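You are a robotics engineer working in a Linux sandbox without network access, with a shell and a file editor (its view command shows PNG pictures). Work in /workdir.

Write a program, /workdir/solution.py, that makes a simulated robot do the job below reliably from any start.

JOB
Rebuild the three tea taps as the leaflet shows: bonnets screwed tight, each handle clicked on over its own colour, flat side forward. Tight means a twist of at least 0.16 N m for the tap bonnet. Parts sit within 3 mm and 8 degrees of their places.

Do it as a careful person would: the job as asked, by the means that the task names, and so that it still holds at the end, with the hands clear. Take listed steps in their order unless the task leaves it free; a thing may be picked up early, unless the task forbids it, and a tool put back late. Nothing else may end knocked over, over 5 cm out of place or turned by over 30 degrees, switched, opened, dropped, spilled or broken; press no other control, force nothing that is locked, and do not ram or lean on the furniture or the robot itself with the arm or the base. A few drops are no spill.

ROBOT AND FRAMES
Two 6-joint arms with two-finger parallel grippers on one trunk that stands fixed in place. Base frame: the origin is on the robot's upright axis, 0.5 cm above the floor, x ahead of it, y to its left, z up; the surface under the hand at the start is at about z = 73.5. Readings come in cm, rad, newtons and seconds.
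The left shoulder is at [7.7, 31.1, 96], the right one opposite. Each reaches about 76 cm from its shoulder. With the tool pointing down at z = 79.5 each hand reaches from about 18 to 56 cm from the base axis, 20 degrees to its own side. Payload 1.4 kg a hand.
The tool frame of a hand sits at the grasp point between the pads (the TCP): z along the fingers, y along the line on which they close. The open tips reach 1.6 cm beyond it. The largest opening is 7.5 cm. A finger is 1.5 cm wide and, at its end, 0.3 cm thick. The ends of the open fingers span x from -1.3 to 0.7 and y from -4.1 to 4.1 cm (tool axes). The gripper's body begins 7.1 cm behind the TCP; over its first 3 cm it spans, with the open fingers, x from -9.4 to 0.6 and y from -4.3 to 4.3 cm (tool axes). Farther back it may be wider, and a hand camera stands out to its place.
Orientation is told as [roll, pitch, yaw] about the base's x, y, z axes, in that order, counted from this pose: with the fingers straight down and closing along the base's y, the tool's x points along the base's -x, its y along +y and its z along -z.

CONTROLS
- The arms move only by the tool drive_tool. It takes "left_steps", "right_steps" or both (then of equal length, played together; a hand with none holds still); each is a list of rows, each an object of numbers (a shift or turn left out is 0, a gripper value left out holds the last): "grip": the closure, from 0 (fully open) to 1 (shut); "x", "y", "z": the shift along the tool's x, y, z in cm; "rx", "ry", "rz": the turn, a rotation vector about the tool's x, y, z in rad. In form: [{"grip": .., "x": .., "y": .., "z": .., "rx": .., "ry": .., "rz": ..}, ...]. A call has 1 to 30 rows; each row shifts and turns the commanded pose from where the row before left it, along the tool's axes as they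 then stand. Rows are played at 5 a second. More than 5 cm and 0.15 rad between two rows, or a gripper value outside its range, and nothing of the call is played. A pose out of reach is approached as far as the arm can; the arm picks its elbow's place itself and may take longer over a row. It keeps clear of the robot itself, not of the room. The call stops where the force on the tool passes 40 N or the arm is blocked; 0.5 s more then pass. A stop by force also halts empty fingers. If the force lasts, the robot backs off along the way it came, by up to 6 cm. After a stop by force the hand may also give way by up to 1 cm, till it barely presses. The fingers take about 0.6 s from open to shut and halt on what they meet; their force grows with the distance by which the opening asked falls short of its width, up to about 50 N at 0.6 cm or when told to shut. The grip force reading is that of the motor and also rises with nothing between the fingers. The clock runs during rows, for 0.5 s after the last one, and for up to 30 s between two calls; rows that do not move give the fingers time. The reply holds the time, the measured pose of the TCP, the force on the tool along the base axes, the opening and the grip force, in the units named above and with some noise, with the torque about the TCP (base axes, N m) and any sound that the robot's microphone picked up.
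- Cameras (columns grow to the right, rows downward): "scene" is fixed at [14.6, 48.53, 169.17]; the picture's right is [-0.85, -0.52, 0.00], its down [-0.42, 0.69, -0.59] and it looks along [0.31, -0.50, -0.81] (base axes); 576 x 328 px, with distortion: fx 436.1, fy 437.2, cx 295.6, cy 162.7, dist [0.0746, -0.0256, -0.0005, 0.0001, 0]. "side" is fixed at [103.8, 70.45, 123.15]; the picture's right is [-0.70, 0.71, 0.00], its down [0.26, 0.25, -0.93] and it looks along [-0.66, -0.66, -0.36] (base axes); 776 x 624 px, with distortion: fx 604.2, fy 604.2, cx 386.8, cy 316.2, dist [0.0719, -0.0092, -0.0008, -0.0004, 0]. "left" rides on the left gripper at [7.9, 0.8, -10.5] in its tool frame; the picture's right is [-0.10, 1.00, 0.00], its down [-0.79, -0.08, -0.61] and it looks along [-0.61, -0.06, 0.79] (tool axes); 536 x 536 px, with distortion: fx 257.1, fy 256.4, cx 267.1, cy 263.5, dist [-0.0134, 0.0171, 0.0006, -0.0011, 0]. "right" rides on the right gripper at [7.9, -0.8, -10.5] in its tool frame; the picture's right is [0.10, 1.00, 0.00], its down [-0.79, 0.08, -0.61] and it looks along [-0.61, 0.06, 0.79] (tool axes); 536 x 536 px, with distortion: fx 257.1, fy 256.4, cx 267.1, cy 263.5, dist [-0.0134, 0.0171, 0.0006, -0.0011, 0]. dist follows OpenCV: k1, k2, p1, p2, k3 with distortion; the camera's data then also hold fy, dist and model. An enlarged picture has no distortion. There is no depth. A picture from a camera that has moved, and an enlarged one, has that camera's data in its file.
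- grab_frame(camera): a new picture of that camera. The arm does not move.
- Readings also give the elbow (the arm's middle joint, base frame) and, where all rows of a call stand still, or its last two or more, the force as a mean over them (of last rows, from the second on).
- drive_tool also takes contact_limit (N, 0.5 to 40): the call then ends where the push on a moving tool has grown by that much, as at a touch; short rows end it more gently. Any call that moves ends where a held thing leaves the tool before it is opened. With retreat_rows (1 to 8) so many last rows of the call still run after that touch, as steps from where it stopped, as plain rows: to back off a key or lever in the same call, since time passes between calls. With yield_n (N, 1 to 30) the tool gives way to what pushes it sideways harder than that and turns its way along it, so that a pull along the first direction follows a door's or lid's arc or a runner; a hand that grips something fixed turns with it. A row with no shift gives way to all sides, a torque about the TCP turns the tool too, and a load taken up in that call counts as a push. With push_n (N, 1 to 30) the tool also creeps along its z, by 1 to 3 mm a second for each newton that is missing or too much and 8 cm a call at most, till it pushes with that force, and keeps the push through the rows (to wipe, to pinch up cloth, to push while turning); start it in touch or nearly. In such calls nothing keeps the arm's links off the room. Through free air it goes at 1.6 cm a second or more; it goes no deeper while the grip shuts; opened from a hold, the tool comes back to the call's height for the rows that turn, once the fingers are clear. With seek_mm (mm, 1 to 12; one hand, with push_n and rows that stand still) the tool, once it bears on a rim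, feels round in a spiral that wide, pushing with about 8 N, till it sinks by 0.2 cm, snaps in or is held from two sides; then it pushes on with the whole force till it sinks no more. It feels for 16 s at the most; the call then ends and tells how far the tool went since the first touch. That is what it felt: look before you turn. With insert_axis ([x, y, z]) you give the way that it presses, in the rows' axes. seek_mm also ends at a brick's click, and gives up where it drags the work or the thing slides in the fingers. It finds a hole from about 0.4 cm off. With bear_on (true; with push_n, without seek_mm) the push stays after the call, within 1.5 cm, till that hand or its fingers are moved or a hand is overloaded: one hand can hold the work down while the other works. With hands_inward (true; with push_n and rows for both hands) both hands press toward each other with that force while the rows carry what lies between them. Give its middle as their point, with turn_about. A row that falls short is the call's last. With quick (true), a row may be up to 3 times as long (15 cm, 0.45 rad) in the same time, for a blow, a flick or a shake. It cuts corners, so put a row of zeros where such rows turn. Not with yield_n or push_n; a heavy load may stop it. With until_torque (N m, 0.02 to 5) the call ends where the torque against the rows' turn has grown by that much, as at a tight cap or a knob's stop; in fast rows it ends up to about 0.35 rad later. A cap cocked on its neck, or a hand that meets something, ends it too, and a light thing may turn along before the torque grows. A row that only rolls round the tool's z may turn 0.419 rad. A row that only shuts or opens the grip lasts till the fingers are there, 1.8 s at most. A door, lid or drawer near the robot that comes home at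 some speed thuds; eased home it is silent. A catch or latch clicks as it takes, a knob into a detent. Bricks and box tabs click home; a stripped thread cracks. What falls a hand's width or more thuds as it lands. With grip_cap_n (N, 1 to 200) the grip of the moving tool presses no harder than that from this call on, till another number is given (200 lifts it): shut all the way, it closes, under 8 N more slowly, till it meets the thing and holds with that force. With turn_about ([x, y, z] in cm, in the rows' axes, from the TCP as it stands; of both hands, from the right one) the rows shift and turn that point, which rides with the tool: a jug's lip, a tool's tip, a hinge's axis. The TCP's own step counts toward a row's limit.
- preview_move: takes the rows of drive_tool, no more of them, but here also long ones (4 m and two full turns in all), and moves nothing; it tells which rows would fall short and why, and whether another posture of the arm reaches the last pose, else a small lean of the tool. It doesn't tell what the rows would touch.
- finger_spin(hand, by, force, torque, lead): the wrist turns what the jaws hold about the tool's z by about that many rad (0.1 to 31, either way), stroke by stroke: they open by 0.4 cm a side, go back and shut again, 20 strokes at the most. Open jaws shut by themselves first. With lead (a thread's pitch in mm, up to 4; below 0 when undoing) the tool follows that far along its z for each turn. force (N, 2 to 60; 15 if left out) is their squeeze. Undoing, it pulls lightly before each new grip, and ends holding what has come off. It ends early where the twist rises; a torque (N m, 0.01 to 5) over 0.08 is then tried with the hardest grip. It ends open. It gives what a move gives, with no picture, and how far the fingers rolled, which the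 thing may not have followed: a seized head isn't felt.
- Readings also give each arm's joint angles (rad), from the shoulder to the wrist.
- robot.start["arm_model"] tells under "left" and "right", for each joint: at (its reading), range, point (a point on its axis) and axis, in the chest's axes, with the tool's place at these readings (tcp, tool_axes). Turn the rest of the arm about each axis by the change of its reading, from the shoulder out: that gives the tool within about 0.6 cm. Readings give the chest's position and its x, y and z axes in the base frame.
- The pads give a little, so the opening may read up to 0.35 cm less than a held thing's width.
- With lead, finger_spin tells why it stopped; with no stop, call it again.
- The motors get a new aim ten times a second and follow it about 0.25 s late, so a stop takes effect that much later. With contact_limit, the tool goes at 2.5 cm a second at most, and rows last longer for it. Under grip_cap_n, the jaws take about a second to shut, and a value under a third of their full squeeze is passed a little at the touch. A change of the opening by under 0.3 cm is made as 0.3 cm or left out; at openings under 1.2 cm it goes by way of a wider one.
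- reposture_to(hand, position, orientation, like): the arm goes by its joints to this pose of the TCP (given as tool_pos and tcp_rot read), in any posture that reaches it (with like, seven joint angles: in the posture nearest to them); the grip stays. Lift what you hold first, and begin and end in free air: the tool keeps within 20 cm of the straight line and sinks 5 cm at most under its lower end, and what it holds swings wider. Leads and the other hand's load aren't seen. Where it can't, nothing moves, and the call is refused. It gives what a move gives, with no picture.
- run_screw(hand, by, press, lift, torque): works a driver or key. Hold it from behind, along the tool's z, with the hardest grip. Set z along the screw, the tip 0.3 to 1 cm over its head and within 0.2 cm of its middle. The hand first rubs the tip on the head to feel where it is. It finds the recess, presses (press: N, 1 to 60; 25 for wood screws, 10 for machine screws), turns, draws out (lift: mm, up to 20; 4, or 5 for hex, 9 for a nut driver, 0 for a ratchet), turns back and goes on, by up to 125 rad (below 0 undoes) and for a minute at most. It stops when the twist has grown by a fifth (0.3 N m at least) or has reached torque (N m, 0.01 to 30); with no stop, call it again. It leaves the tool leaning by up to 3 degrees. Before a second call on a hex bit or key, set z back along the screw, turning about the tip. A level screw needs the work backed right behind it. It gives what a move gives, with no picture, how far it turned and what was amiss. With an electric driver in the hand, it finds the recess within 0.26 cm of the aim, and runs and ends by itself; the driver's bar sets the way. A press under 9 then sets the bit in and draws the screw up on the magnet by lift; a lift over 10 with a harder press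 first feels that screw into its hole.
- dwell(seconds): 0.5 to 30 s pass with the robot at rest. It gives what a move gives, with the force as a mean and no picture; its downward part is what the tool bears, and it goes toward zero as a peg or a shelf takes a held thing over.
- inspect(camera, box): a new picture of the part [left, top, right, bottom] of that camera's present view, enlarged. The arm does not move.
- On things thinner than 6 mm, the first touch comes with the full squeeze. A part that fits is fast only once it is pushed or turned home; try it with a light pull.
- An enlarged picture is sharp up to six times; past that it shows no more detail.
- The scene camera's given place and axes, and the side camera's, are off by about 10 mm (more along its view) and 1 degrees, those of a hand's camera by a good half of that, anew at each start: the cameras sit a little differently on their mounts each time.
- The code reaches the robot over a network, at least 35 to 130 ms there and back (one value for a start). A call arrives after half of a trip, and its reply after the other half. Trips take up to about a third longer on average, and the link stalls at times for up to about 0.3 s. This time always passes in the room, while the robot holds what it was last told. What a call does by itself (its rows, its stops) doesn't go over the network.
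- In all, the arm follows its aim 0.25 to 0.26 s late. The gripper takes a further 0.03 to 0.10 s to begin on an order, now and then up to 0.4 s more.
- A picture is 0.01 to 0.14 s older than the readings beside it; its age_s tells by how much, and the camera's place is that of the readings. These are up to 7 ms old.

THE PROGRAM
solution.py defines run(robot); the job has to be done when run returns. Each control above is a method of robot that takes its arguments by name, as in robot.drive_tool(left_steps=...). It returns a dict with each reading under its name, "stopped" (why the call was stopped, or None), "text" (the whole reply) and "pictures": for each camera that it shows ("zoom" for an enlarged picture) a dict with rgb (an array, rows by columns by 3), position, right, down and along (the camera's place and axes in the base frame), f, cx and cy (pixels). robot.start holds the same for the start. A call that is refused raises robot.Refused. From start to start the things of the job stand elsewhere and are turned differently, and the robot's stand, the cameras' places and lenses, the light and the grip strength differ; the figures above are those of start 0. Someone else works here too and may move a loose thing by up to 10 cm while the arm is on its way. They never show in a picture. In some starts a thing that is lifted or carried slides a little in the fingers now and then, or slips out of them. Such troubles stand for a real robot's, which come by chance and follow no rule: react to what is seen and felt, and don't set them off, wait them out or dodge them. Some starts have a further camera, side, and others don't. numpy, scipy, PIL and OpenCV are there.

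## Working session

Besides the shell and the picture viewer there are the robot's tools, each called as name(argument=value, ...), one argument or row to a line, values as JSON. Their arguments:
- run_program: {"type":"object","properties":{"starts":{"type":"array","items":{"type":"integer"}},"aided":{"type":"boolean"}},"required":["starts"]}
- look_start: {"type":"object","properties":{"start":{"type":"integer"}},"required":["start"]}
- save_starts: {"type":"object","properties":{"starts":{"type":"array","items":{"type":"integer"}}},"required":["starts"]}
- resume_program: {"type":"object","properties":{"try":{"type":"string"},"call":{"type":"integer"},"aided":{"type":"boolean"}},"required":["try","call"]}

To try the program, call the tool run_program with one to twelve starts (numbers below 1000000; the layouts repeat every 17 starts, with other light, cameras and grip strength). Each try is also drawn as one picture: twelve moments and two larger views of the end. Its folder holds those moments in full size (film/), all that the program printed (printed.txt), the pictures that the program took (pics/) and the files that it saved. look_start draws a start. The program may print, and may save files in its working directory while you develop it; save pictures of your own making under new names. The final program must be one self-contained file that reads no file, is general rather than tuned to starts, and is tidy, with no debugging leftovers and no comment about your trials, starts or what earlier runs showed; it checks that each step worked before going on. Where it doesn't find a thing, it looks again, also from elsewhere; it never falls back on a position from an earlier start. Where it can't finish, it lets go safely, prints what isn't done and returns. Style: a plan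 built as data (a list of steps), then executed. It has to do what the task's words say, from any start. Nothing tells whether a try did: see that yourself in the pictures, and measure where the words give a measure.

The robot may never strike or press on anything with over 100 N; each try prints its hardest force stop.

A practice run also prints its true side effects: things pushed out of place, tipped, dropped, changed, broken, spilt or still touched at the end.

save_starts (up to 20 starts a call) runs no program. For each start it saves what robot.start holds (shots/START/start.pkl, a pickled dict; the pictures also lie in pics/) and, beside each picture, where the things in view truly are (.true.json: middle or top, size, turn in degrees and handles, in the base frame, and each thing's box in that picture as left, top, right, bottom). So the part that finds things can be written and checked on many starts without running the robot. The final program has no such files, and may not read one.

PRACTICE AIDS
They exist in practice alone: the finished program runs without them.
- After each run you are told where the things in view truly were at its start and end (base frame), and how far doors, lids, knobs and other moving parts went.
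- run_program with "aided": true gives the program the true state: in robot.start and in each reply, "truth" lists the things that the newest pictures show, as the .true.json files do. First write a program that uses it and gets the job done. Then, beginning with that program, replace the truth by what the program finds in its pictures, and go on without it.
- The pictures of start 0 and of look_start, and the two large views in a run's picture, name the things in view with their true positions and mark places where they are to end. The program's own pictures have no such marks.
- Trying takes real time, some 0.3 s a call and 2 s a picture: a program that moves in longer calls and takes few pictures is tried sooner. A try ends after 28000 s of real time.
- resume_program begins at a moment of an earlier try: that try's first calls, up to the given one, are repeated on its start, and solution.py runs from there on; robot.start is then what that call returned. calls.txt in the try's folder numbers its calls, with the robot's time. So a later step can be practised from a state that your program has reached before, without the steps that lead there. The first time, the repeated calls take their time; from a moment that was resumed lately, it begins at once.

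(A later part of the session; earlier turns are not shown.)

run_program(
  starts=[212,213,214,215,216,217,218,219,220,221,222,223],
  aided=false,
)

```text
start 212: the program ran to its end; ended at 2260 s after 1939 calls; force stops 0; side effects: none; picture: runs/048_start212/film.png
truly, at the start (base frame, cm): rubber seat plug middle [41.1, 36.1, 76.8], turned -106.0 degrees; white stem middle [46.8, 34.4, 77.4], turned -106.0 degrees; steel spring middle [52.6, 32.7, 76.8], turned -106.0 degrees; rubber seat plug middle [39.5, 30.8, 76.8], turned -106.0 degrees; white stem middle [45.3, 29.1, 77.4], turned -106.0 degrees; steel spring middle [51.0, 27.4, 76.8], turned -106.0 degrees; rubber seat plug middle [38.0, 25.5, 76.8], turned -106.0 degrees; white stem middle [43.7, 23.8, 77.4], turned -106.0 degrees; steel spring middle [49.5, 22.1, 76.8], turned -106.0 degrees; tap bonnet middle [55.1, -19.9, 76.9], turned -79.0 degrees; red tap handle middle [65.5, -23.4, 78.6], turned -79.0 degrees; tap bonnet middle [56.2, -25.3, 76.9], turned -79.0 degrees; yellow tap handle middle [66.6, -28.8, 78.6], turned -79.0 degrees; tap bonnet middle [57.3, -30.7, 76.9], turned -79.0 degrees; green tap handle middle [64.4, -18.0, 78.6], turned -79.0 degrees; kitchen roll middle [55.2, 49.3, 86.1], turned -86.0 degrees
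truly, at the end (base frame, cm): rubber seat plug middle [48.9, -1.2, 82.6], turned -176.0 degrees; white stem middle [49.5, -10.7, 85.2], turned 176.0 degrees; steel spring middle [49.5, -10.8, 84.9], turned -170.0 degrees; rubber seat plug middle [48.4, 8.3, 82.6], turned -122.0 degrees; white stem middle [48.4, 8.3, 85.2], turned 180.0 degrees; steel spring middle [48.9, -1.2, 84.9], turned -103.0 degrees; rubber seat plug middle [49.5, -10.7, 82.6], turned -136.0 degrees; white stem middle [48.9, -1.2, 85.2], turned -142.0 degrees; steel spring middle [48.3, 8.2, 84.9], turned -3.0 degrees; tap bonnet middle [49.5, -10.7, 84.9], turned -69.0 degrees; red tap handle middle [48.3, 8.3, 89.6], turned -86.0 degrees; tap bonnet middle [48.3, 8.3, 84.9], turned -37.0 degrees; yellow tap handle middle [48.9, -1.2, 89.6], turned -87.0 degrees; tap bonnet middle [48.9, -1.2, 84.9], turned -34.0 degrees; green tap handle middle [49.5, -10.7, 89.6], turned -86.0 degrees; blue drain board middle [44.3, 29.0, 75.2], turned -107.0 degrees

start 213: the program ran to its end; ended at 1746 s after 1558 calls; force stops 0; side effects: none; picture: runs/048_start213/film.png
truly, at the start (base frame, cm): rubber seat plug middle [39.2, 31.4, 77.0], turned -89.0 degrees; white stem middle [45.2, 31.6, 77.6], turned -89.0 degrees; steel spring middle [51.2, 31.7, 77.0], turned -89.0 degrees; rubber seat plug middle [39.3, 25.9, 77.0], turned -89.0 degrees; white stem middle [45.3, 26.1, 77.6], turned -89.0 degrees; steel spring middle [51.3, 26.2, 77.0], turned -89.0 degrees; rubber seat plug middle [39.5, 20.4, 77.0], turned -89.0 degrees; white stem middle [45.5, 20.6, 77.6], turned -89.0 degrees; steel spring middle [51.4, 20.7, 77.0], turned -89.0 degrees; tap bonnet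 middle [53.0, -23.0, 77.1], turned -96.0 degrees; red tap handle middle [61.8, -29.5, 78.8], turned -96.0 degrees; tap bonnet middle [52.4, -28.5, 77.1], turned -96.0 degrees; yellow tap handle middle [61.3, -35.0, 78.8], turned -96.0 degrees; tap bonnet middle [51.8, -34.0, 77.1], turned -96.0 degrees; green tap handle middle [62.4, -24.0, 78.8], turned -96.0 degrees; kitchen roll middle [57.8, 49.1, 86.3], turned -88.0 degrees
truly, at the end (base frame, cm): rubber seat plug middle [49.9, 8.2, 82.8], turned -119.0 degrees; white stem middle [49.9, 8.2, 85.5], turned -123.0 degrees; steel spring middle [49.9, 8.3, 85.1], turned -119.0 degrees; rubber seat plug middle [50.3, -1.3, 82.8], turned -88.0 degrees; white stem middle [50.3, -1.3, 85.4], turned -118.0 degrees; steel spring middle [50.2, -1.2, 85.1], turned -127.0 degrees; rubber seat plug middle [50.6, -10.7, 82.8], turned -118.0 degrees; white stem middle [50.6, -10.8, 85.4], turned -84.0 degrees; steel spring middle [50.7, -10.8, 85.1], turned -117.0 degrees; tap bonnet middle [50.6, -10.8, 85.1], turned -76.0 degrees; red tap handle middle [49.9, 8.2, 89.9], turned -87.0 degrees; tap bonnet middle [49.9, 8.2, 85.1], turned -38.0 degrees; yellow tap handle middle [50.3, -1.3, 89.9], turned -88.0 degrees; tap bonnet middle [50.3, -1.3, 85.1], turned -48.0 degrees; green tap handle middle [50.6, -10.8, 89.9], turned -88.0 degrees; blue drain board middle [45.3, 26.1, 75.4], turned -89.0 degrees

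start 214: the program ran to its end; ended at 1759 s after 1558 calls; force stops 0; side effects: none; picture: runs/048_start214/film.png
truly, at the start (base frame, cm): rubber seat plug middle [52.2, 29.7, 76.1], turned -102.0 degrees; white stem middle [58.0, 28.5, 76.7], turned -102.0 degrees; steel spring middle [63.9, 27.3, 76.1], turned -102.0 degrees; rubber seat plug middle [51.1, 24.3, 76.1], turned -102.0 degrees; white stem middle [56.9, 23.1, 76.7], turned -102.0 degrees; steel spring middle [62.8, 21.9, 76.1], turned -102.0 degrees; rubber seat plug middle [50.0, 18.9, 76.1], turned -102.0 degrees; white stem middle [55.8, 17.7, 76.7], turned -102.0 degrees; steel spring middle [61.7, 16.6, 76.1], turned -102.0 degrees; tap bonnet middle [42.5, -26.3, 76.2], turned -115.0 degrees; red tap handle middle [48.7, -35.4, 77.9], turned -115.0 degrees; tap bonnet middle [40.1, -31.3, 76.2], turned -115.0 degrees; yellow tap handle middle [46.4, -40.3, 77.9], turned -115.0 degrees; tap bonnet middle [37.8, -36.3, 76.2], turned -115.0 degrees; green tap handle middle [51.1, -30.4, 77.9], turned -115.0 degrees; blue peg board middle [44.6, -33.5, 74.8], turned -115.0 degrees
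truly, at the end (base frame, cm): rubber seat plug middle [50.5, -13.2, 81.9], turned -155.0 degrees; white stem middle [50.5, -13.2, 84.5], turned -153.0 degrees; steel spring middle [51.3, 5.8, 84.2], turned -110.0 degrees; rubber seat plug middle [50.9, -3.6, 81.9], turned -142.0 degrees; white stem middle [50.9, -3.7, 84.5], turned -132.0 degrees; steel spring middle [50.4, -13.1, 84.2], turned -144.0 degrees; rubber seat plug middle [51.4, 5.9, 81.9], turned -124.0 degrees; white stem middle [51.4, 5.9, 84.5], turned -123.0 degrees; steel spring middle [50.9, -3.6, 84.2], turned -133.0 degrees; tap bonnet middle [51.3, 5.9, 84.2], turned -116.0 degrees; red tap handle middle [51.3, 5.9, 89.0], turned -92.0 degrees; tap bonnet middle [50.5, -13.1, 84.2], turned -87.0 degrees; yellow tap handle middle [50.9, -3.6, 89.0], turned -93.0 degrees; tap bonnet middle [50.9, -3.6, 84.2], turned -66.0 degrees; green tap handle middle [50.5, -13.1, 89.0], turned -92.0 degrees; blue peg board middle [44.6, -33.5, 74.8], turned -115.0 degrees

start 215: the program ran to its end; ended at 1754 s after 1489 calls; force stops 0; side effects: none; picture: runs/048_start215/film.png
truly, at the start (base frame, cm): rubber seat plug middle [54.9, 26.5, 76.2], turned -97.0 degrees; white stem middle [60.9, 25.8, 76.8], turned -97.0 degrees; steel spring middle [66.9, 25.1, 76.2], turned -97.0 degrees; rubber seat plug middle [54.3, 21.0, 76.2], turned -97.0 degrees; white stem middle [60.3, 20.3, 76.8], turned -97.0 degrees; steel spring middle [66.2, 19.6, 76.2], turned -97.0 degrees; rubber seat plug middle [53.7, 15.6, 76.2], turned -97.0 degrees; white stem middle [59.6, 14.9, 76.8], turned -97.0 degrees; steel spring middle [65.6, 14.2, 76.2], turned -97.0 degrees; tap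 bonnet middle [41.5, -29.1, 76.3], turned -113.0 degrees; red tap handle middle [48.1, -37.9, 78.0], turned -113.0 degrees; tap bonnet middle [39.4, -34.2, 76.3], turned -113.0 degrees; yellow tap handle middle [46.0, -42.9, 78.0], turned -113.0 degrees; tap bonnet middle [37.2, -39.2, 76.3], turned -113.0 degrees; green tap handle middle [50.3, -32.8, 78.0], turned -113.0 degrees; blue peg board middle [44.0, -36.1, 74.9], turned -113.0 degrees
truly, at the end (base frame, cm): rubber seat plug middle [49.6, -15.7, 82.0], turned -146.0 degrees; white stem middle [49.6, -15.7, 84.6], turned -144.0 degrees; steel spring middle [49.6, -15.8, 84.3], turned -146.0 degrees; rubber seat plug middle [50.3, -6.2, 82.0], turned -124.0 degrees; white stem middle [50.3, -6.2, 84.6], turned -120.0 degrees; steel spring middle [50.3, -6.3, 84.3], turned -115.0 degrees; rubber seat plug middle [51.0, 3.2, 82.0], turned -114.0 degrees; white stem middle [51.0, 3.2, 84.6], turned -114.0 degrees; steel spring middle [50.9, 3.3, 84.3], turned -114.0 degrees; tap bonnet middle [51.0, 3.3, 84.3], turned -90.0 degrees; red tap handle middle [51.0, 3.3, 89.1], turned -94.0 degrees; tap bonnet middle [50.3, -6.2, 84.3], turned -70.0 degrees; yellow tap handle middle [50.3, -6.2, 89.1], turned -95.0 degrees; tap bonnet middle [49.6, -15.7, 84.3], turned -84.0 degrees; green tap handle middle [49.6, -15.7, 89.1], turned -95.0 degrees; blue peg board middle [43.9, -36.1, 74.9], turned -113.0 degrees

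start 216: the program ran to its end; ended at 1598 s after 1461 calls; force stops 0; side effects: none; picture: runs/048_start216/film.png
truly, at the start (base frame, cm): rubber seat plug middle [53.2, 30.0, 77.0], turned -73.0 degrees; white stem middle [58.9, 31.8, 77.6], turned -73.0 degrees; steel spring middle [64.7, 33.6, 77.0], turned -73.0 degrees; rubber seat plug middle [54.9, 24.8, 77.0], turned -73.0 degrees; white stem middle [60.6, 26.6, 77.6], turned -73.0 degrees; steel spring middle [66.3, 28.4, 77.0], turned -73.0 degrees; rubber seat plug middle [56.5, 19.5, 77.0], turned -73.0 degrees; white stem middle [62.2, 21.3, 77.6], turned -73.0 degrees; steel spring middle [68.0, 23.1, 77.0], turned -73.0 degrees; tap bonnet middle [37.6, -25.7, 77.1], turned -89.0 degrees; red tap handle middle [47.2, -31.1, 78.8], turned -89.0 degrees; tap bonnet middle [37.7, -31.2, 77.1], turned -89.0 degrees; yellow tap handle middle [47.2, -36.6, 78.8], turned -89.0 degrees; tap bonnet middle [37.7, -36.7, 77.1], turned -89.0 degrees; green tap handle middle [47.1, -25.6, 78.8], turned -89.0 degrees; blue peg board middle [42.7, -31.1, 75.7], turned -89.0 degrees
truly, at the end (base frame, cm): rubber seat plug middle [50.4, -2.7, 82.8], turned -110.0 degrees; white stem middle [50.4, -2.7, 85.4], turned -127.0 degrees; steel spring middle [50.4, -2.8, 85.1], turned -117.0 degrees; rubber seat plug middle [50.7, -12.2, 82.8], turned -108.0 degrees; white stem middle [50.7, -12.3, 85.4], turned -119.0 degrees; steel spring middle [50.7, -12.2, 85.1], turned -120.0 degrees; rubber seat plug middle [50.3, 6.8, 82.8], turned -89.0 degrees; white stem middle [50.3, 6.8, 85.4], turned -99.0 degrees; steel spring middle [50.3, 6.8, 85.1], turned -109.0 degrees; tap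 bonnet middle [50.3, 6.8, 85.1], turned -57.0 degrees; red tap handle middle [50.3, 6.8, 89.9], turned -88.0 degrees; tap bonnet middle [50.5, -2.7, 85.1], turned -101.0 degrees; yellow tap handle middle [50.5, -2.7, 89.9], turned -89.0 degrees; tap bonnet middle [50.7, -12.2, 85.1], turned -65.0 degrees; green tap handle middle [50.7, -12.2, 89.9], turned -88.0 degrees; blue peg board middle [42.6, -31.1, 75.7], turned -89.0 degrees

start 217: the program ran to its end; ended at 1941 s after 1831 calls; force stops 0; side effects: none; picture: runs/048_start217/film.png
truly, at the start (base frame, cm): rubber seat plug middle [47.9, 24.7, 76.6], turned -61.0 degrees; white stem middle [53.2, 27.6, 77.3], turned -61.0 degrees; steel spring middle [58.4, 30.6, 76.6], turned -61.0 degrees; rubber seat plug middle [50.6, 19.9, 76.6], turned -61.0 degrees; white stem middle [55.8, 22.8, 77.3], turned -61.0 degrees; steel spring middle [61.1, 25.8, 76.6], turned -61.0 degrees; rubber seat plug middle [53.3, 15.1, 76.6], turned -61.0 degrees; white stem middle [58.5, 18.0, 77.3], turned -61.0 degrees; steel spring middle [63.8, 21.0, 76.6], turned -61.0 degrees; tap bonnet middle [52.0, -22.4, 76.7], turned -89.0 degrees; red tap handle middle [61.7, -27.7, 78.4], turned -89.0 degrees; tap bonnet middle [52.2, -27.9, 76.7], turned -89.0 degrees; yellow tap handle middle [61.8, -33.2, 78.4], turned -89.0 degrees; tap bonnet middle [52.3, -33.4, 76.7], turned -89.0 degrees; green tap handle middle [61.5, -22.2, 78.4], turned -89.0 degrees; kitchen roll middle [62.3, 45.3, 85.9], turned -91.0 degrees
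truly, at the end (base frame, cm): rubber seat plug middle [52.1, 5.0, 82.4], turned -97.0 degrees; white stem middle [51.9, -4.5, 85.1], turned -100.0 degrees; steel spring middle [51.8, -14.0, 84.7], turned -111.0 degrees; rubber seat plug middle [51.9, -4.5, 82.4], turned -81.0 degrees; white stem middle [51.8, -14.0, 85.1], turned -102.0 degrees; steel spring middle [51.9, -4.6, 84.7], turned -122.0 degrees; rubber seat plug middle [51.8, -14.0, 82.4], turned -89.0 degrees; white stem middle [52.1, 5.0, 85.1], turned -84.0 degrees; steel spring middle [52.1, 4.9, 84.8], turned -109.0 degrees; tap bonnet middle [51.8, -14.0, 84.8], turned -71.0 degrees; red tap handle middle [52.1, 5.0, 89.5], turned -91.0 degrees; tap bonnet middle [51.9, -4.5, 84.8], turned -91.0 degrees; yellow tap handle middle [51.9, -4.5, 89.5], turned -91.0 degrees; tap bonnet middle [52.1, 5.0, 84.8], turned -60.0 degrees; green tap handle middle [51.8, -14.0, 89.5], turned -91.0 degrees; kitchen roll middle [62.3, 45.3, 85.9], turned -91.0 degrees

start 218: the program ran to its end; ended at 1759 s after 1498 calls; force stops 0; side effects: none; picture: runs/048_start218/film.png
truly, at the start (base frame, cm): rubber seat plug middle [40.7, 32.9, 76.2], turned -47.0 degrees; white stem middle [45.1, 36.9, 76.9], turned -47.0 degrees; steel spring middle [49.5, 41.0, 76.2], turned -47.0 degrees; rubber seat plug middle [44.4, 28.8, 76.2], turned -47.0 degrees; white stem middle [48.8, 32.9, 76.9], turned -47.0 degrees; steel spring middle [53.2, 37.0, 76.2], turned -47.0 degrees; rubber seat plug middle [48.2, 24.8, 76.2], turned -47.0 degrees; white stem middle [52.6, 28.8, 76.9], turned -47.0 degrees; steel spring middle [57.0, 32.9, 76.2], turned -47.0 degrees; tap bonnet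 middle [50.2, -17.6, 76.3], turned -100.0 degrees; red tap handle middle [58.7, -24.7, 78.0], turned -100.0 degrees; tap bonnet middle [49.3, -23.1, 76.3], turned -100.0 degrees; yellow tap handle middle [57.8, -30.1, 78.0], turned -100.0 degrees; tap bonnet middle [48.4, -28.5, 76.3], turned -100.0 degrees; green tap handle middle [59.6, -19.2, 78.0], turned -100.0 degrees; kitchen roll middle [55.6, 54.0, 85.5], turned -84.0 degrees
truly, at the end (base frame, cm): rubber seat plug middle [50.5, 12.7, 82.0], turned -75.0 degrees; white stem middle [50.5, 12.7, 84.7], turned -84.0 degrees; steel spring middle [50.5, 12.8, 84.4], turned -115.0 degrees; rubber seat plug middle [51.5, 3.3, 82.1], turned -74.0 degrees; white stem middle [51.5, 3.3, 84.7], turned -85.0 degrees; steel spring middle [52.5, -6.3, 84.4], turned -117.0 degrees; rubber seat plug middle [52.5, -6.1, 82.1], turned -73.0 degrees; white stem middle [52.5, -6.2, 84.7], turned -96.0 degrees; steel spring middle [51.5, 3.2, 84.4], turned -122.0 degrees; tap bonnet middle [50.5, 12.7, 84.4], turned -86.0 degrees; red tap handle middle [50.5, 12.7, 89.1], turned -84.0 degrees; tap bonnet middle [52.5, -6.2, 84.4], turned -79.0 degrees; yellow tap handle middle [51.5, 3.3, 89.1], turned -84.0 degrees; tap bonnet middle [51.5, 3.3, 84.4], turned -82.0 degrees; green tap handle middle [52.5, -6.2, 89.1], turned -84.0 degrees; blue drain board middle [48.8, 32.9, 74.6], turned -47.0 degrees

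start 219: the program ran to its end; ended at 1928 s after 1820 calls; force stops 0; side effects: none; picture: runs/048_start219/film.png
truly, at the start (base frame, cm): rubber seat plug middle [50.6, 37.0, 75.6], turned -117.0 degrees; white stem middle [55.9, 34.3, 76.3], turned -117.0 degrees; steel spring middle [61.3, 31.5, 75.6], turned -117.0 degrees; rubber seat plug middle [48.1, 32.1, 75.6], turned -117.0 degrees; white stem middle [53.4, 29.4, 76.3], turned -117.0 degrees; steel spring middle [58.7, 26.6, 75.6], turned -117.0 degrees; rubber seat plug middle [45.5, 27.2, 75.6], turned -117.0 degrees; white stem middle [50.9, 24.5, 76.3], turned -117.0 degrees; steel spring middle [56.2, 21.7, 75.6], turned -117.0 degrees; tap bonnet middle [55.4, -23.4, 75.7], turned -93.0 degrees; red tap handle middle [64.7, -29.3, 77.4], turned -93.0 degrees; tap bonnet middle [55.2, -28.9, 75.7], turned -93.0 degrees; yellow tap handle middle [64.5, -34.8, 77.4], turned -93.0 degrees; tap bonnet middle [55.0, -34.4, 75.7], turned -93.0 degrees; green tap handle middle [64.9, -23.8, 77.4], turned -93.0 degrees; kitchen roll middle [56.6, 49.9, 84.9], turned -86.0 degrees
truly, at the end (base frame, cm): rubber seat plug middle [50.9, -10.1, 81.5], turned 161.0 degrees; white stem middle [49.6, 9.0, 84.1], turned -116.0 degrees; steel spring middle [49.7, 8.9, 83.8], turned -116.0 degrees; rubber seat plug middle [50.3, -0.6, 81.5], turned -152.0 degrees; white stem middle [50.8, -10.1, 84.1], turned -165.0 degrees; steel spring middle [50.8, -10.0, 83.8], turned -153.0 degrees; rubber seat plug middle [49.7, 8.9, 81.5], turned -137.0 degrees; white stem middle [50.2, -0.6, 84.1], turned -144.0 degrees; steel spring middle [50.2, -0.6, 83.8], turned -147.0 degrees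; tap bonnet middle [50.8, -10.0, 83.8], turned -77.0 degrees; red tap handle middle [49.7, 8.9, 88.5], turned -86.0 degrees; tap bonnet middle [49.7, 8.9, 83.8], turned -47.0 degrees; yellow tap handle middle [50.3, -0.6, 88.5], turned -87.0 degrees; tap bonnet middle [50.3, -0.6, 83.8], turned -41.0 degrees; green tap handle middle [50.8, -10.0, 88.5], turned -87.0 degrees; kitchen roll middle [56.6, 49.9, 84.9], turned -86.0 degrees

start 220: the program ran to its end; ended at 1597 s after 1528 calls; force stops 0; side effects: none; picture: runs/048_start220/film.png
truly, at the start (base frame, cm): rubber seat plug middle [49.3, 36.0, 75.5], turned -99.0 degrees; white stem middle [55.2, 35.1, 76.2], turned -99.0 degrees; steel spring middle [61.1, 34.2, 75.5], turned -99.0 degrees; rubber seat plug middle [48.4, 30.6, 75.5], turned -99.0 degrees; white stem middle [54.4, 29.7, 76.2], turned -99.0 degrees; steel spring middle [60.3, 28.8, 75.5], turned -99.0 degrees; rubber seat plug middle [47.6, 25.1, 75.5], turned -99.0 degrees; white stem middle [53.5, 24.2, 76.2], turned -99.0 degrees; steel spring middle [59.5, 23.3, 75.5], turned -99.0 degrees; tap bonnet middle [46.0, -23.0, 75.6], turned -83.0 degrees; red tap handle middle [56.1, -27.3, 77.3], turned -83.0 degrees; tap bonnet middle [46.7, -28.5, 75.6], turned -83.0 degrees; yellow tap handle middle [56.8, -32.8, 77.3], turned -83.0 degrees; tap bonnet middle [47.4, -34.0, 75.6], turned -83.0 degrees; green tap handle middle [55.4, -21.9, 77.3], turned -83.0 degrees; kitchen roll middle [58.3, 50.9, 84.8], turned -87.0 degrees
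truly, at the end (base frame, cm): rubber seat plug middle [52.1, -9.0, 81.4], turned -166.0 degrees; white stem middle [52.2, -9.1, 84.0], turned -154.0 degrees; steel spring middle [51.1, 9.9, 83.7], turned -106.0 degrees; rubber seat plug middle [51.6, 0.5, 81.3], turned -138.0 degrees; white stem middle [51.6, 0.4, 84.0], turned -149.0 degrees; steel spring middle [52.1, -9.2, 83.7], turned -146.0 degrees; rubber seat plug middle [51.1, 9.9, 81.4], turned -117.0 degrees; white stem middle [51.1, 9.9, 84.0], turned -118.0 degrees; steel spring middle [51.6, 0.5, 83.6], turned -126.0 degrees; tap bonnet middle [52.1, -9.0, 83.7], turned -68.0 degrees; red tap handle middle [51.1, 9.9, 88.4], turned -87.0 degrees; tap bonnet middle [51.6, 0.5, 83.7], turned -77.0 degrees; yellow tap handle middle [51.6, 0.5, 88.4], turned -87.0 degrees; tap bonnet middle [51.1, 9.9, 83.7], turned -65.0 degrees; green tap handle middle [52.1, -9.0, 88.4], turned -88.0 degrees; blue peg board middle [51.6, -27.9, 74.2], turned -83.0 degrees

start 221: the program ran to its end; ended at 1671 s after 1540 calls; force stops 0; side effects: none; picture: runs/048_start221/film.png
truly, at the start (base frame, cm): rubber seat plug middle [45.0, 25.1, 77.1], turned -89.0 degrees; white stem middle [51.0, 25.2, 77.7], turned -89.0 degrees; steel spring middle [57.0, 25.3, 77.1], turned -89.0 degrees; rubber seat plug middle [45.1, 19.6, 77.1], turned -89.0 degrees; white stem middle [51.1, 19.7, 77.7], turned -89.0 degrees; steel spring middle [57.1, 19.8, 77.1], turned -89.0 degrees; rubber seat plug middle [45.1, 14.1, 77.1], turned -89.0 degrees; white stem middle [51.1, 14.2, 77.7], turned -89.0 degrees; steel spring middle [57.1, 14.3, 77.1], turned -89.0 degrees; tap bonnet middle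 [50.8, -27.1, 77.2], turned -61.0 degrees; red tap handle middle [61.7, -27.3, 78.9], turned -61.0 degrees; tap bonnet middle [53.4, -31.9, 77.2], turned -61.0 degrees; yellow tap handle middle [64.4, -32.1, 78.9], turned -61.0 degrees; tap bonnet middle [56.1, -36.7, 77.2], turned -61.0 degrees; green tap handle middle [59.1, -22.5, 78.9], turned -61.0 degrees; blue drain board middle [51.1, 19.7, 75.5], turned -89.0 degrees
truly, at the end (base frame, cm): rubber seat plug middle [50.3, -3.7, 82.9], turned -121.0 degrees; white stem middle [50.3, -3.7, 85.5], turned -121.0 degrees; steel spring middle [50.2, -13.2, 85.2], turned -129.0 degrees; rubber seat plug middle [50.4, 5.9, 82.9], turned -99.0 degrees; white stem middle [50.4, 5.9, 85.5], turned -111.0 degrees; steel spring middle [50.3, -3.7, 85.2], turned -118.0 degrees; rubber seat plug middle [50.1, -13.2, 82.9], turned -124.0 degrees; white stem middle [50.2, -13.2, 85.5], turned -112.0 degrees; steel spring middle [50.4, 5.8, 85.2], turned -111.0 degrees; tap bonnet middle [50.4, 5.9, 85.2], turned -20.0 degrees; red tap handle middle [50.4, 5.9, 89.9], turned -91.0 degrees; tap bonnet middle [50.3, -3.6, 85.2], turned -22.0 degrees; yellow tap handle middle [50.3, -3.6, 89.9], turned -91.0 degrees; tap bonnet middle [50.1, -13.1, 85.2], turned -74.0 degrees; green tap handle middle [50.1, -13.1, 89.9], turned -91.0 degrees; kitchen roll middle [60.5, 46.2, 86.4], turned -91.0 degrees

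start 222: the program ran to its end; ended at 1307 s after 1179 calls; force stops 0; side effects: none; picture: runs/048_start222/film.png
truly, at the start (base frame, cm): rubber seat plug middle [46.1, 24.6, 77.0], turned -95.0 degrees; white stem middle [52.1, 24.1, 77.6], turned -95.0 degrees; steel spring middle [58.0, 23.5, 77.0], turned -95.0 degrees; rubber seat plug middle [45.6, 19.2, 77.0], turned -95.0 degrees; white stem middle [51.5, 18.6, 77.6], turned -95.0 degrees; steel spring middle [57.5, 18.0, 77.0], turned -95.0 degrees; rubber seat plug middle [45.0, 13.7, 77.0], turned -95.0 degrees; white stem middle [51.0, 13.1, 77.6], turned -95.0 degrees; steel spring middle [57.0, 12.6, 77.0], turned -95.0 degrees; tap bonnet middle [39.4, -31.0, 77.1], turned -115.0 degrees; red tap handle middle [45.7, -40.0, 78.8], turned -115.0 degrees; tap bonnet middle [37.1, -36.0, 77.1], turned -115.0 degrees; yellow tap handle middle [43.3, -45.0, 78.8], turned -115.0 degrees; tap bonnet middle [34.7, -41.0, 77.1], turned -115.0 degrees; green tap handle middle [48.0, -35.0, 78.8], turned -115.0 degrees; blue peg board middle [41.6, -38.1, 75.7], turned -115.0 degrees
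truly, at the end (base frame, cm): rubber seat plug middle [50.8, -8.5, 82.8], turned -127.0 degrees; white stem middle [50.8, -8.5, 85.4], turned -137.0 degrees; steel spring middle [49.6, -17.9, 85.1], turned -148.0 degrees; rubber seat plug middle [51.9, 1.0, 84.5], turned -117.0 degrees; white stem middle [51.5, 18.6, 77.6], turned -96.0 degrees; steel spring middle [50.8, -8.5, 85.1], turned -126.0 degrees; rubber seat plug middle [49.7, -17.9, 82.8], turned -134.0 degrees; white stem middle [49.7, -17.9, 85.4], turned -126.0 degrees; steel spring middle [56.9, 12.6, 77.0], turned -96.0 degrees; tap bonnet middle [50.8, -8.5, 85.1], turned -107.0 degrees; red tap handle middle [45.7, -40.0, 78.8], turned -115.0 degrees; tap bonnet middle [49.7, -17.9, 85.1], turned -117.0 degrees; yellow tap handle middle [50.8, -8.5, 89.8], turned -97.0 degrees; tap bonnet middle [34.7, -41.0, 77.1], turned -115.0 degrees; green tap handle middle [49.7, -17.9, 89.8], turned -97.0 degrees; blue peg board middle [41.6, -38.1, 75.7], turned -115.0 degrees
Giving up on a step: the fingers missed the plug
Not done: fit red plug
Not done: seat red plug
Not done: fit red stem
Not done: fit red spring
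Not done: fit red bonnet
Not done: tighten red bonnet
Not done: fit red handle
Not done: click red handle

start 223: the program ran to its end; ended at 1914 s after 1635 calls; force stops 0; side effects: none; picture: runs/048_start223/film.png
truly, at the start (base frame, cm): rubber seat plug middle [45.9, 28.8, 75.6], turned -92.0 degrees; white stem middle [51.9, 28.6, 76.2], turned -92.0 degrees; steel spring middle [57.9, 28.5, 75.6], turned -92.0 degrees; rubber seat plug middle [45.7, 23.3, 75.6], turned -92.0 degrees; white stem middle [51.7, 23.1, 76.2], turned -92.0 degrees; steel spring middle [57.7, 23.0, 75.6], turned -92.0 degrees; rubber seat plug middle [45.6, 17.8, 75.6], turned -92.0 degrees; white stem middle [51.6, 17.6, 76.2], turned -92.0 degrees; steel spring middle [57.6, 17.5, 75.6], turned -92.0 degrees; tap bonnet middle [54.0, -26.2, 75.7], turned -103.0 degrees; red tap handle middle [62.0, -33.7, 77.4], turned -103.0 degrees; tap bonnet middle [52.7, -31.6, 75.7], turned -103.0 degrees; yellow tap handle middle [60.7, -39.1, 77.4], turned -103.0 degrees; tap bonnet middle [51.5, -37.0, 75.7], turned -103.0 degrees; green tap handle middle [63.2, -28.4, 77.4], turned -103.0 degrees; kitchen roll middle [62.7, 43.0, 84.9], turned -93.0 degrees
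truly, at the end (base frame, cm): rubber seat plug middle [51.3, 3.0, 81.4], turned -123.0 degrees; white stem middle [50.9, -6.5, 84.0], turned -143.0 degrees; steel spring middle [50.3, -16.0, 83.7], turned -143.0 degrees; rubber seat plug middle [50.8, -6.5, 81.4], turned -123.0 degrees; white stem middle [51.3, 3.1, 84.0], turned -115.0 degrees; rubber seat plug middle [50.4, -15.9, 81.4], turned -135.0 degrees; white stem middle [50.4, -16.0, 84.0], turned -124.0 degrees; tap bonnet middle [50.8, -6.5, 83.7], turned -83.0 degrees; red tap handle middle [51.3, 3.0, 88.4], turned -93.0 degrees; tap bonnet middle [51.3, 3.0, 83.7], turned -54.0 degrees; yellow tap handle middle [50.8, -6.5, 88.4], turned -93.0 degrees; tap bonnet middle [50.4, -15.9, 83.7], turned -73.0 degrees; green tap handle middle [50.4, -15.9, 88.4], turned -92.0 degrees; blue drain board middle [51.7, 23.2, 74.0], turned -92.0 degrees; kitchen roll middle [62.7, 43.0, 84.9], turned -93.0 degrees; blue peg board middle [57.5, -32.7, 74.3], turned -103.0 degrees
```

```bash
cd /workdir; ls; ls runs | tail -15; ls runs/048_start222; cat runs/048_start222/printed.txt; wc -l solution.py; for d in runs/048_*; do echo $d $(wc -l < $d/calls.txt) $(grep -c -i thud $d/calls.txt) $(grep -c -i "left the tool" $d/calls.txt); cat $d/printed.txt | head -5; done
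```

```text
dev
mont.py
pics
runs
shots
solution.py
start0
t.py
tmp
047_start381
047_start382
047_start383
048_start212
048_start213
048_start214
048_start215
048_start216
048_start217
048_start218
048_start219
048_start220
048_start221
048_start222
048_start223
calls.txt
film
film.png
pics
printed.txt
solution.py
Giving up on a step: the fingers missed the plug
Not done: fit red plug
Not done: seat red plug
Not done: fit red stem
Not done: fit red spring
Not done: fit red bonnet
Not done: tighten red bonnet
Not done: fit red handle
Not done: click red handle
1791 solution.py
runs/048_start212 1939 0 0
runs/048_start213 1558 0 0
runs/048_start214 1558 0 0
runs/048_start215 1489 0 0
runs/048_start216 1461 0 0
runs/048_start217 1831 0 0
runs/048_start218 1498 0 0
runs/048_start219 1820 0 0
runs/048_start220 1528 0 0
runs/048_start221 1540 0 0
runs/048_start222 1179 0 0
Giving up on a step: the fingers missed the plug
Not done: fit red plug
Not done: seat red plug
Not done: fit red stem
Not done: fit red spring
runs/048_start223 1635 0 0
```

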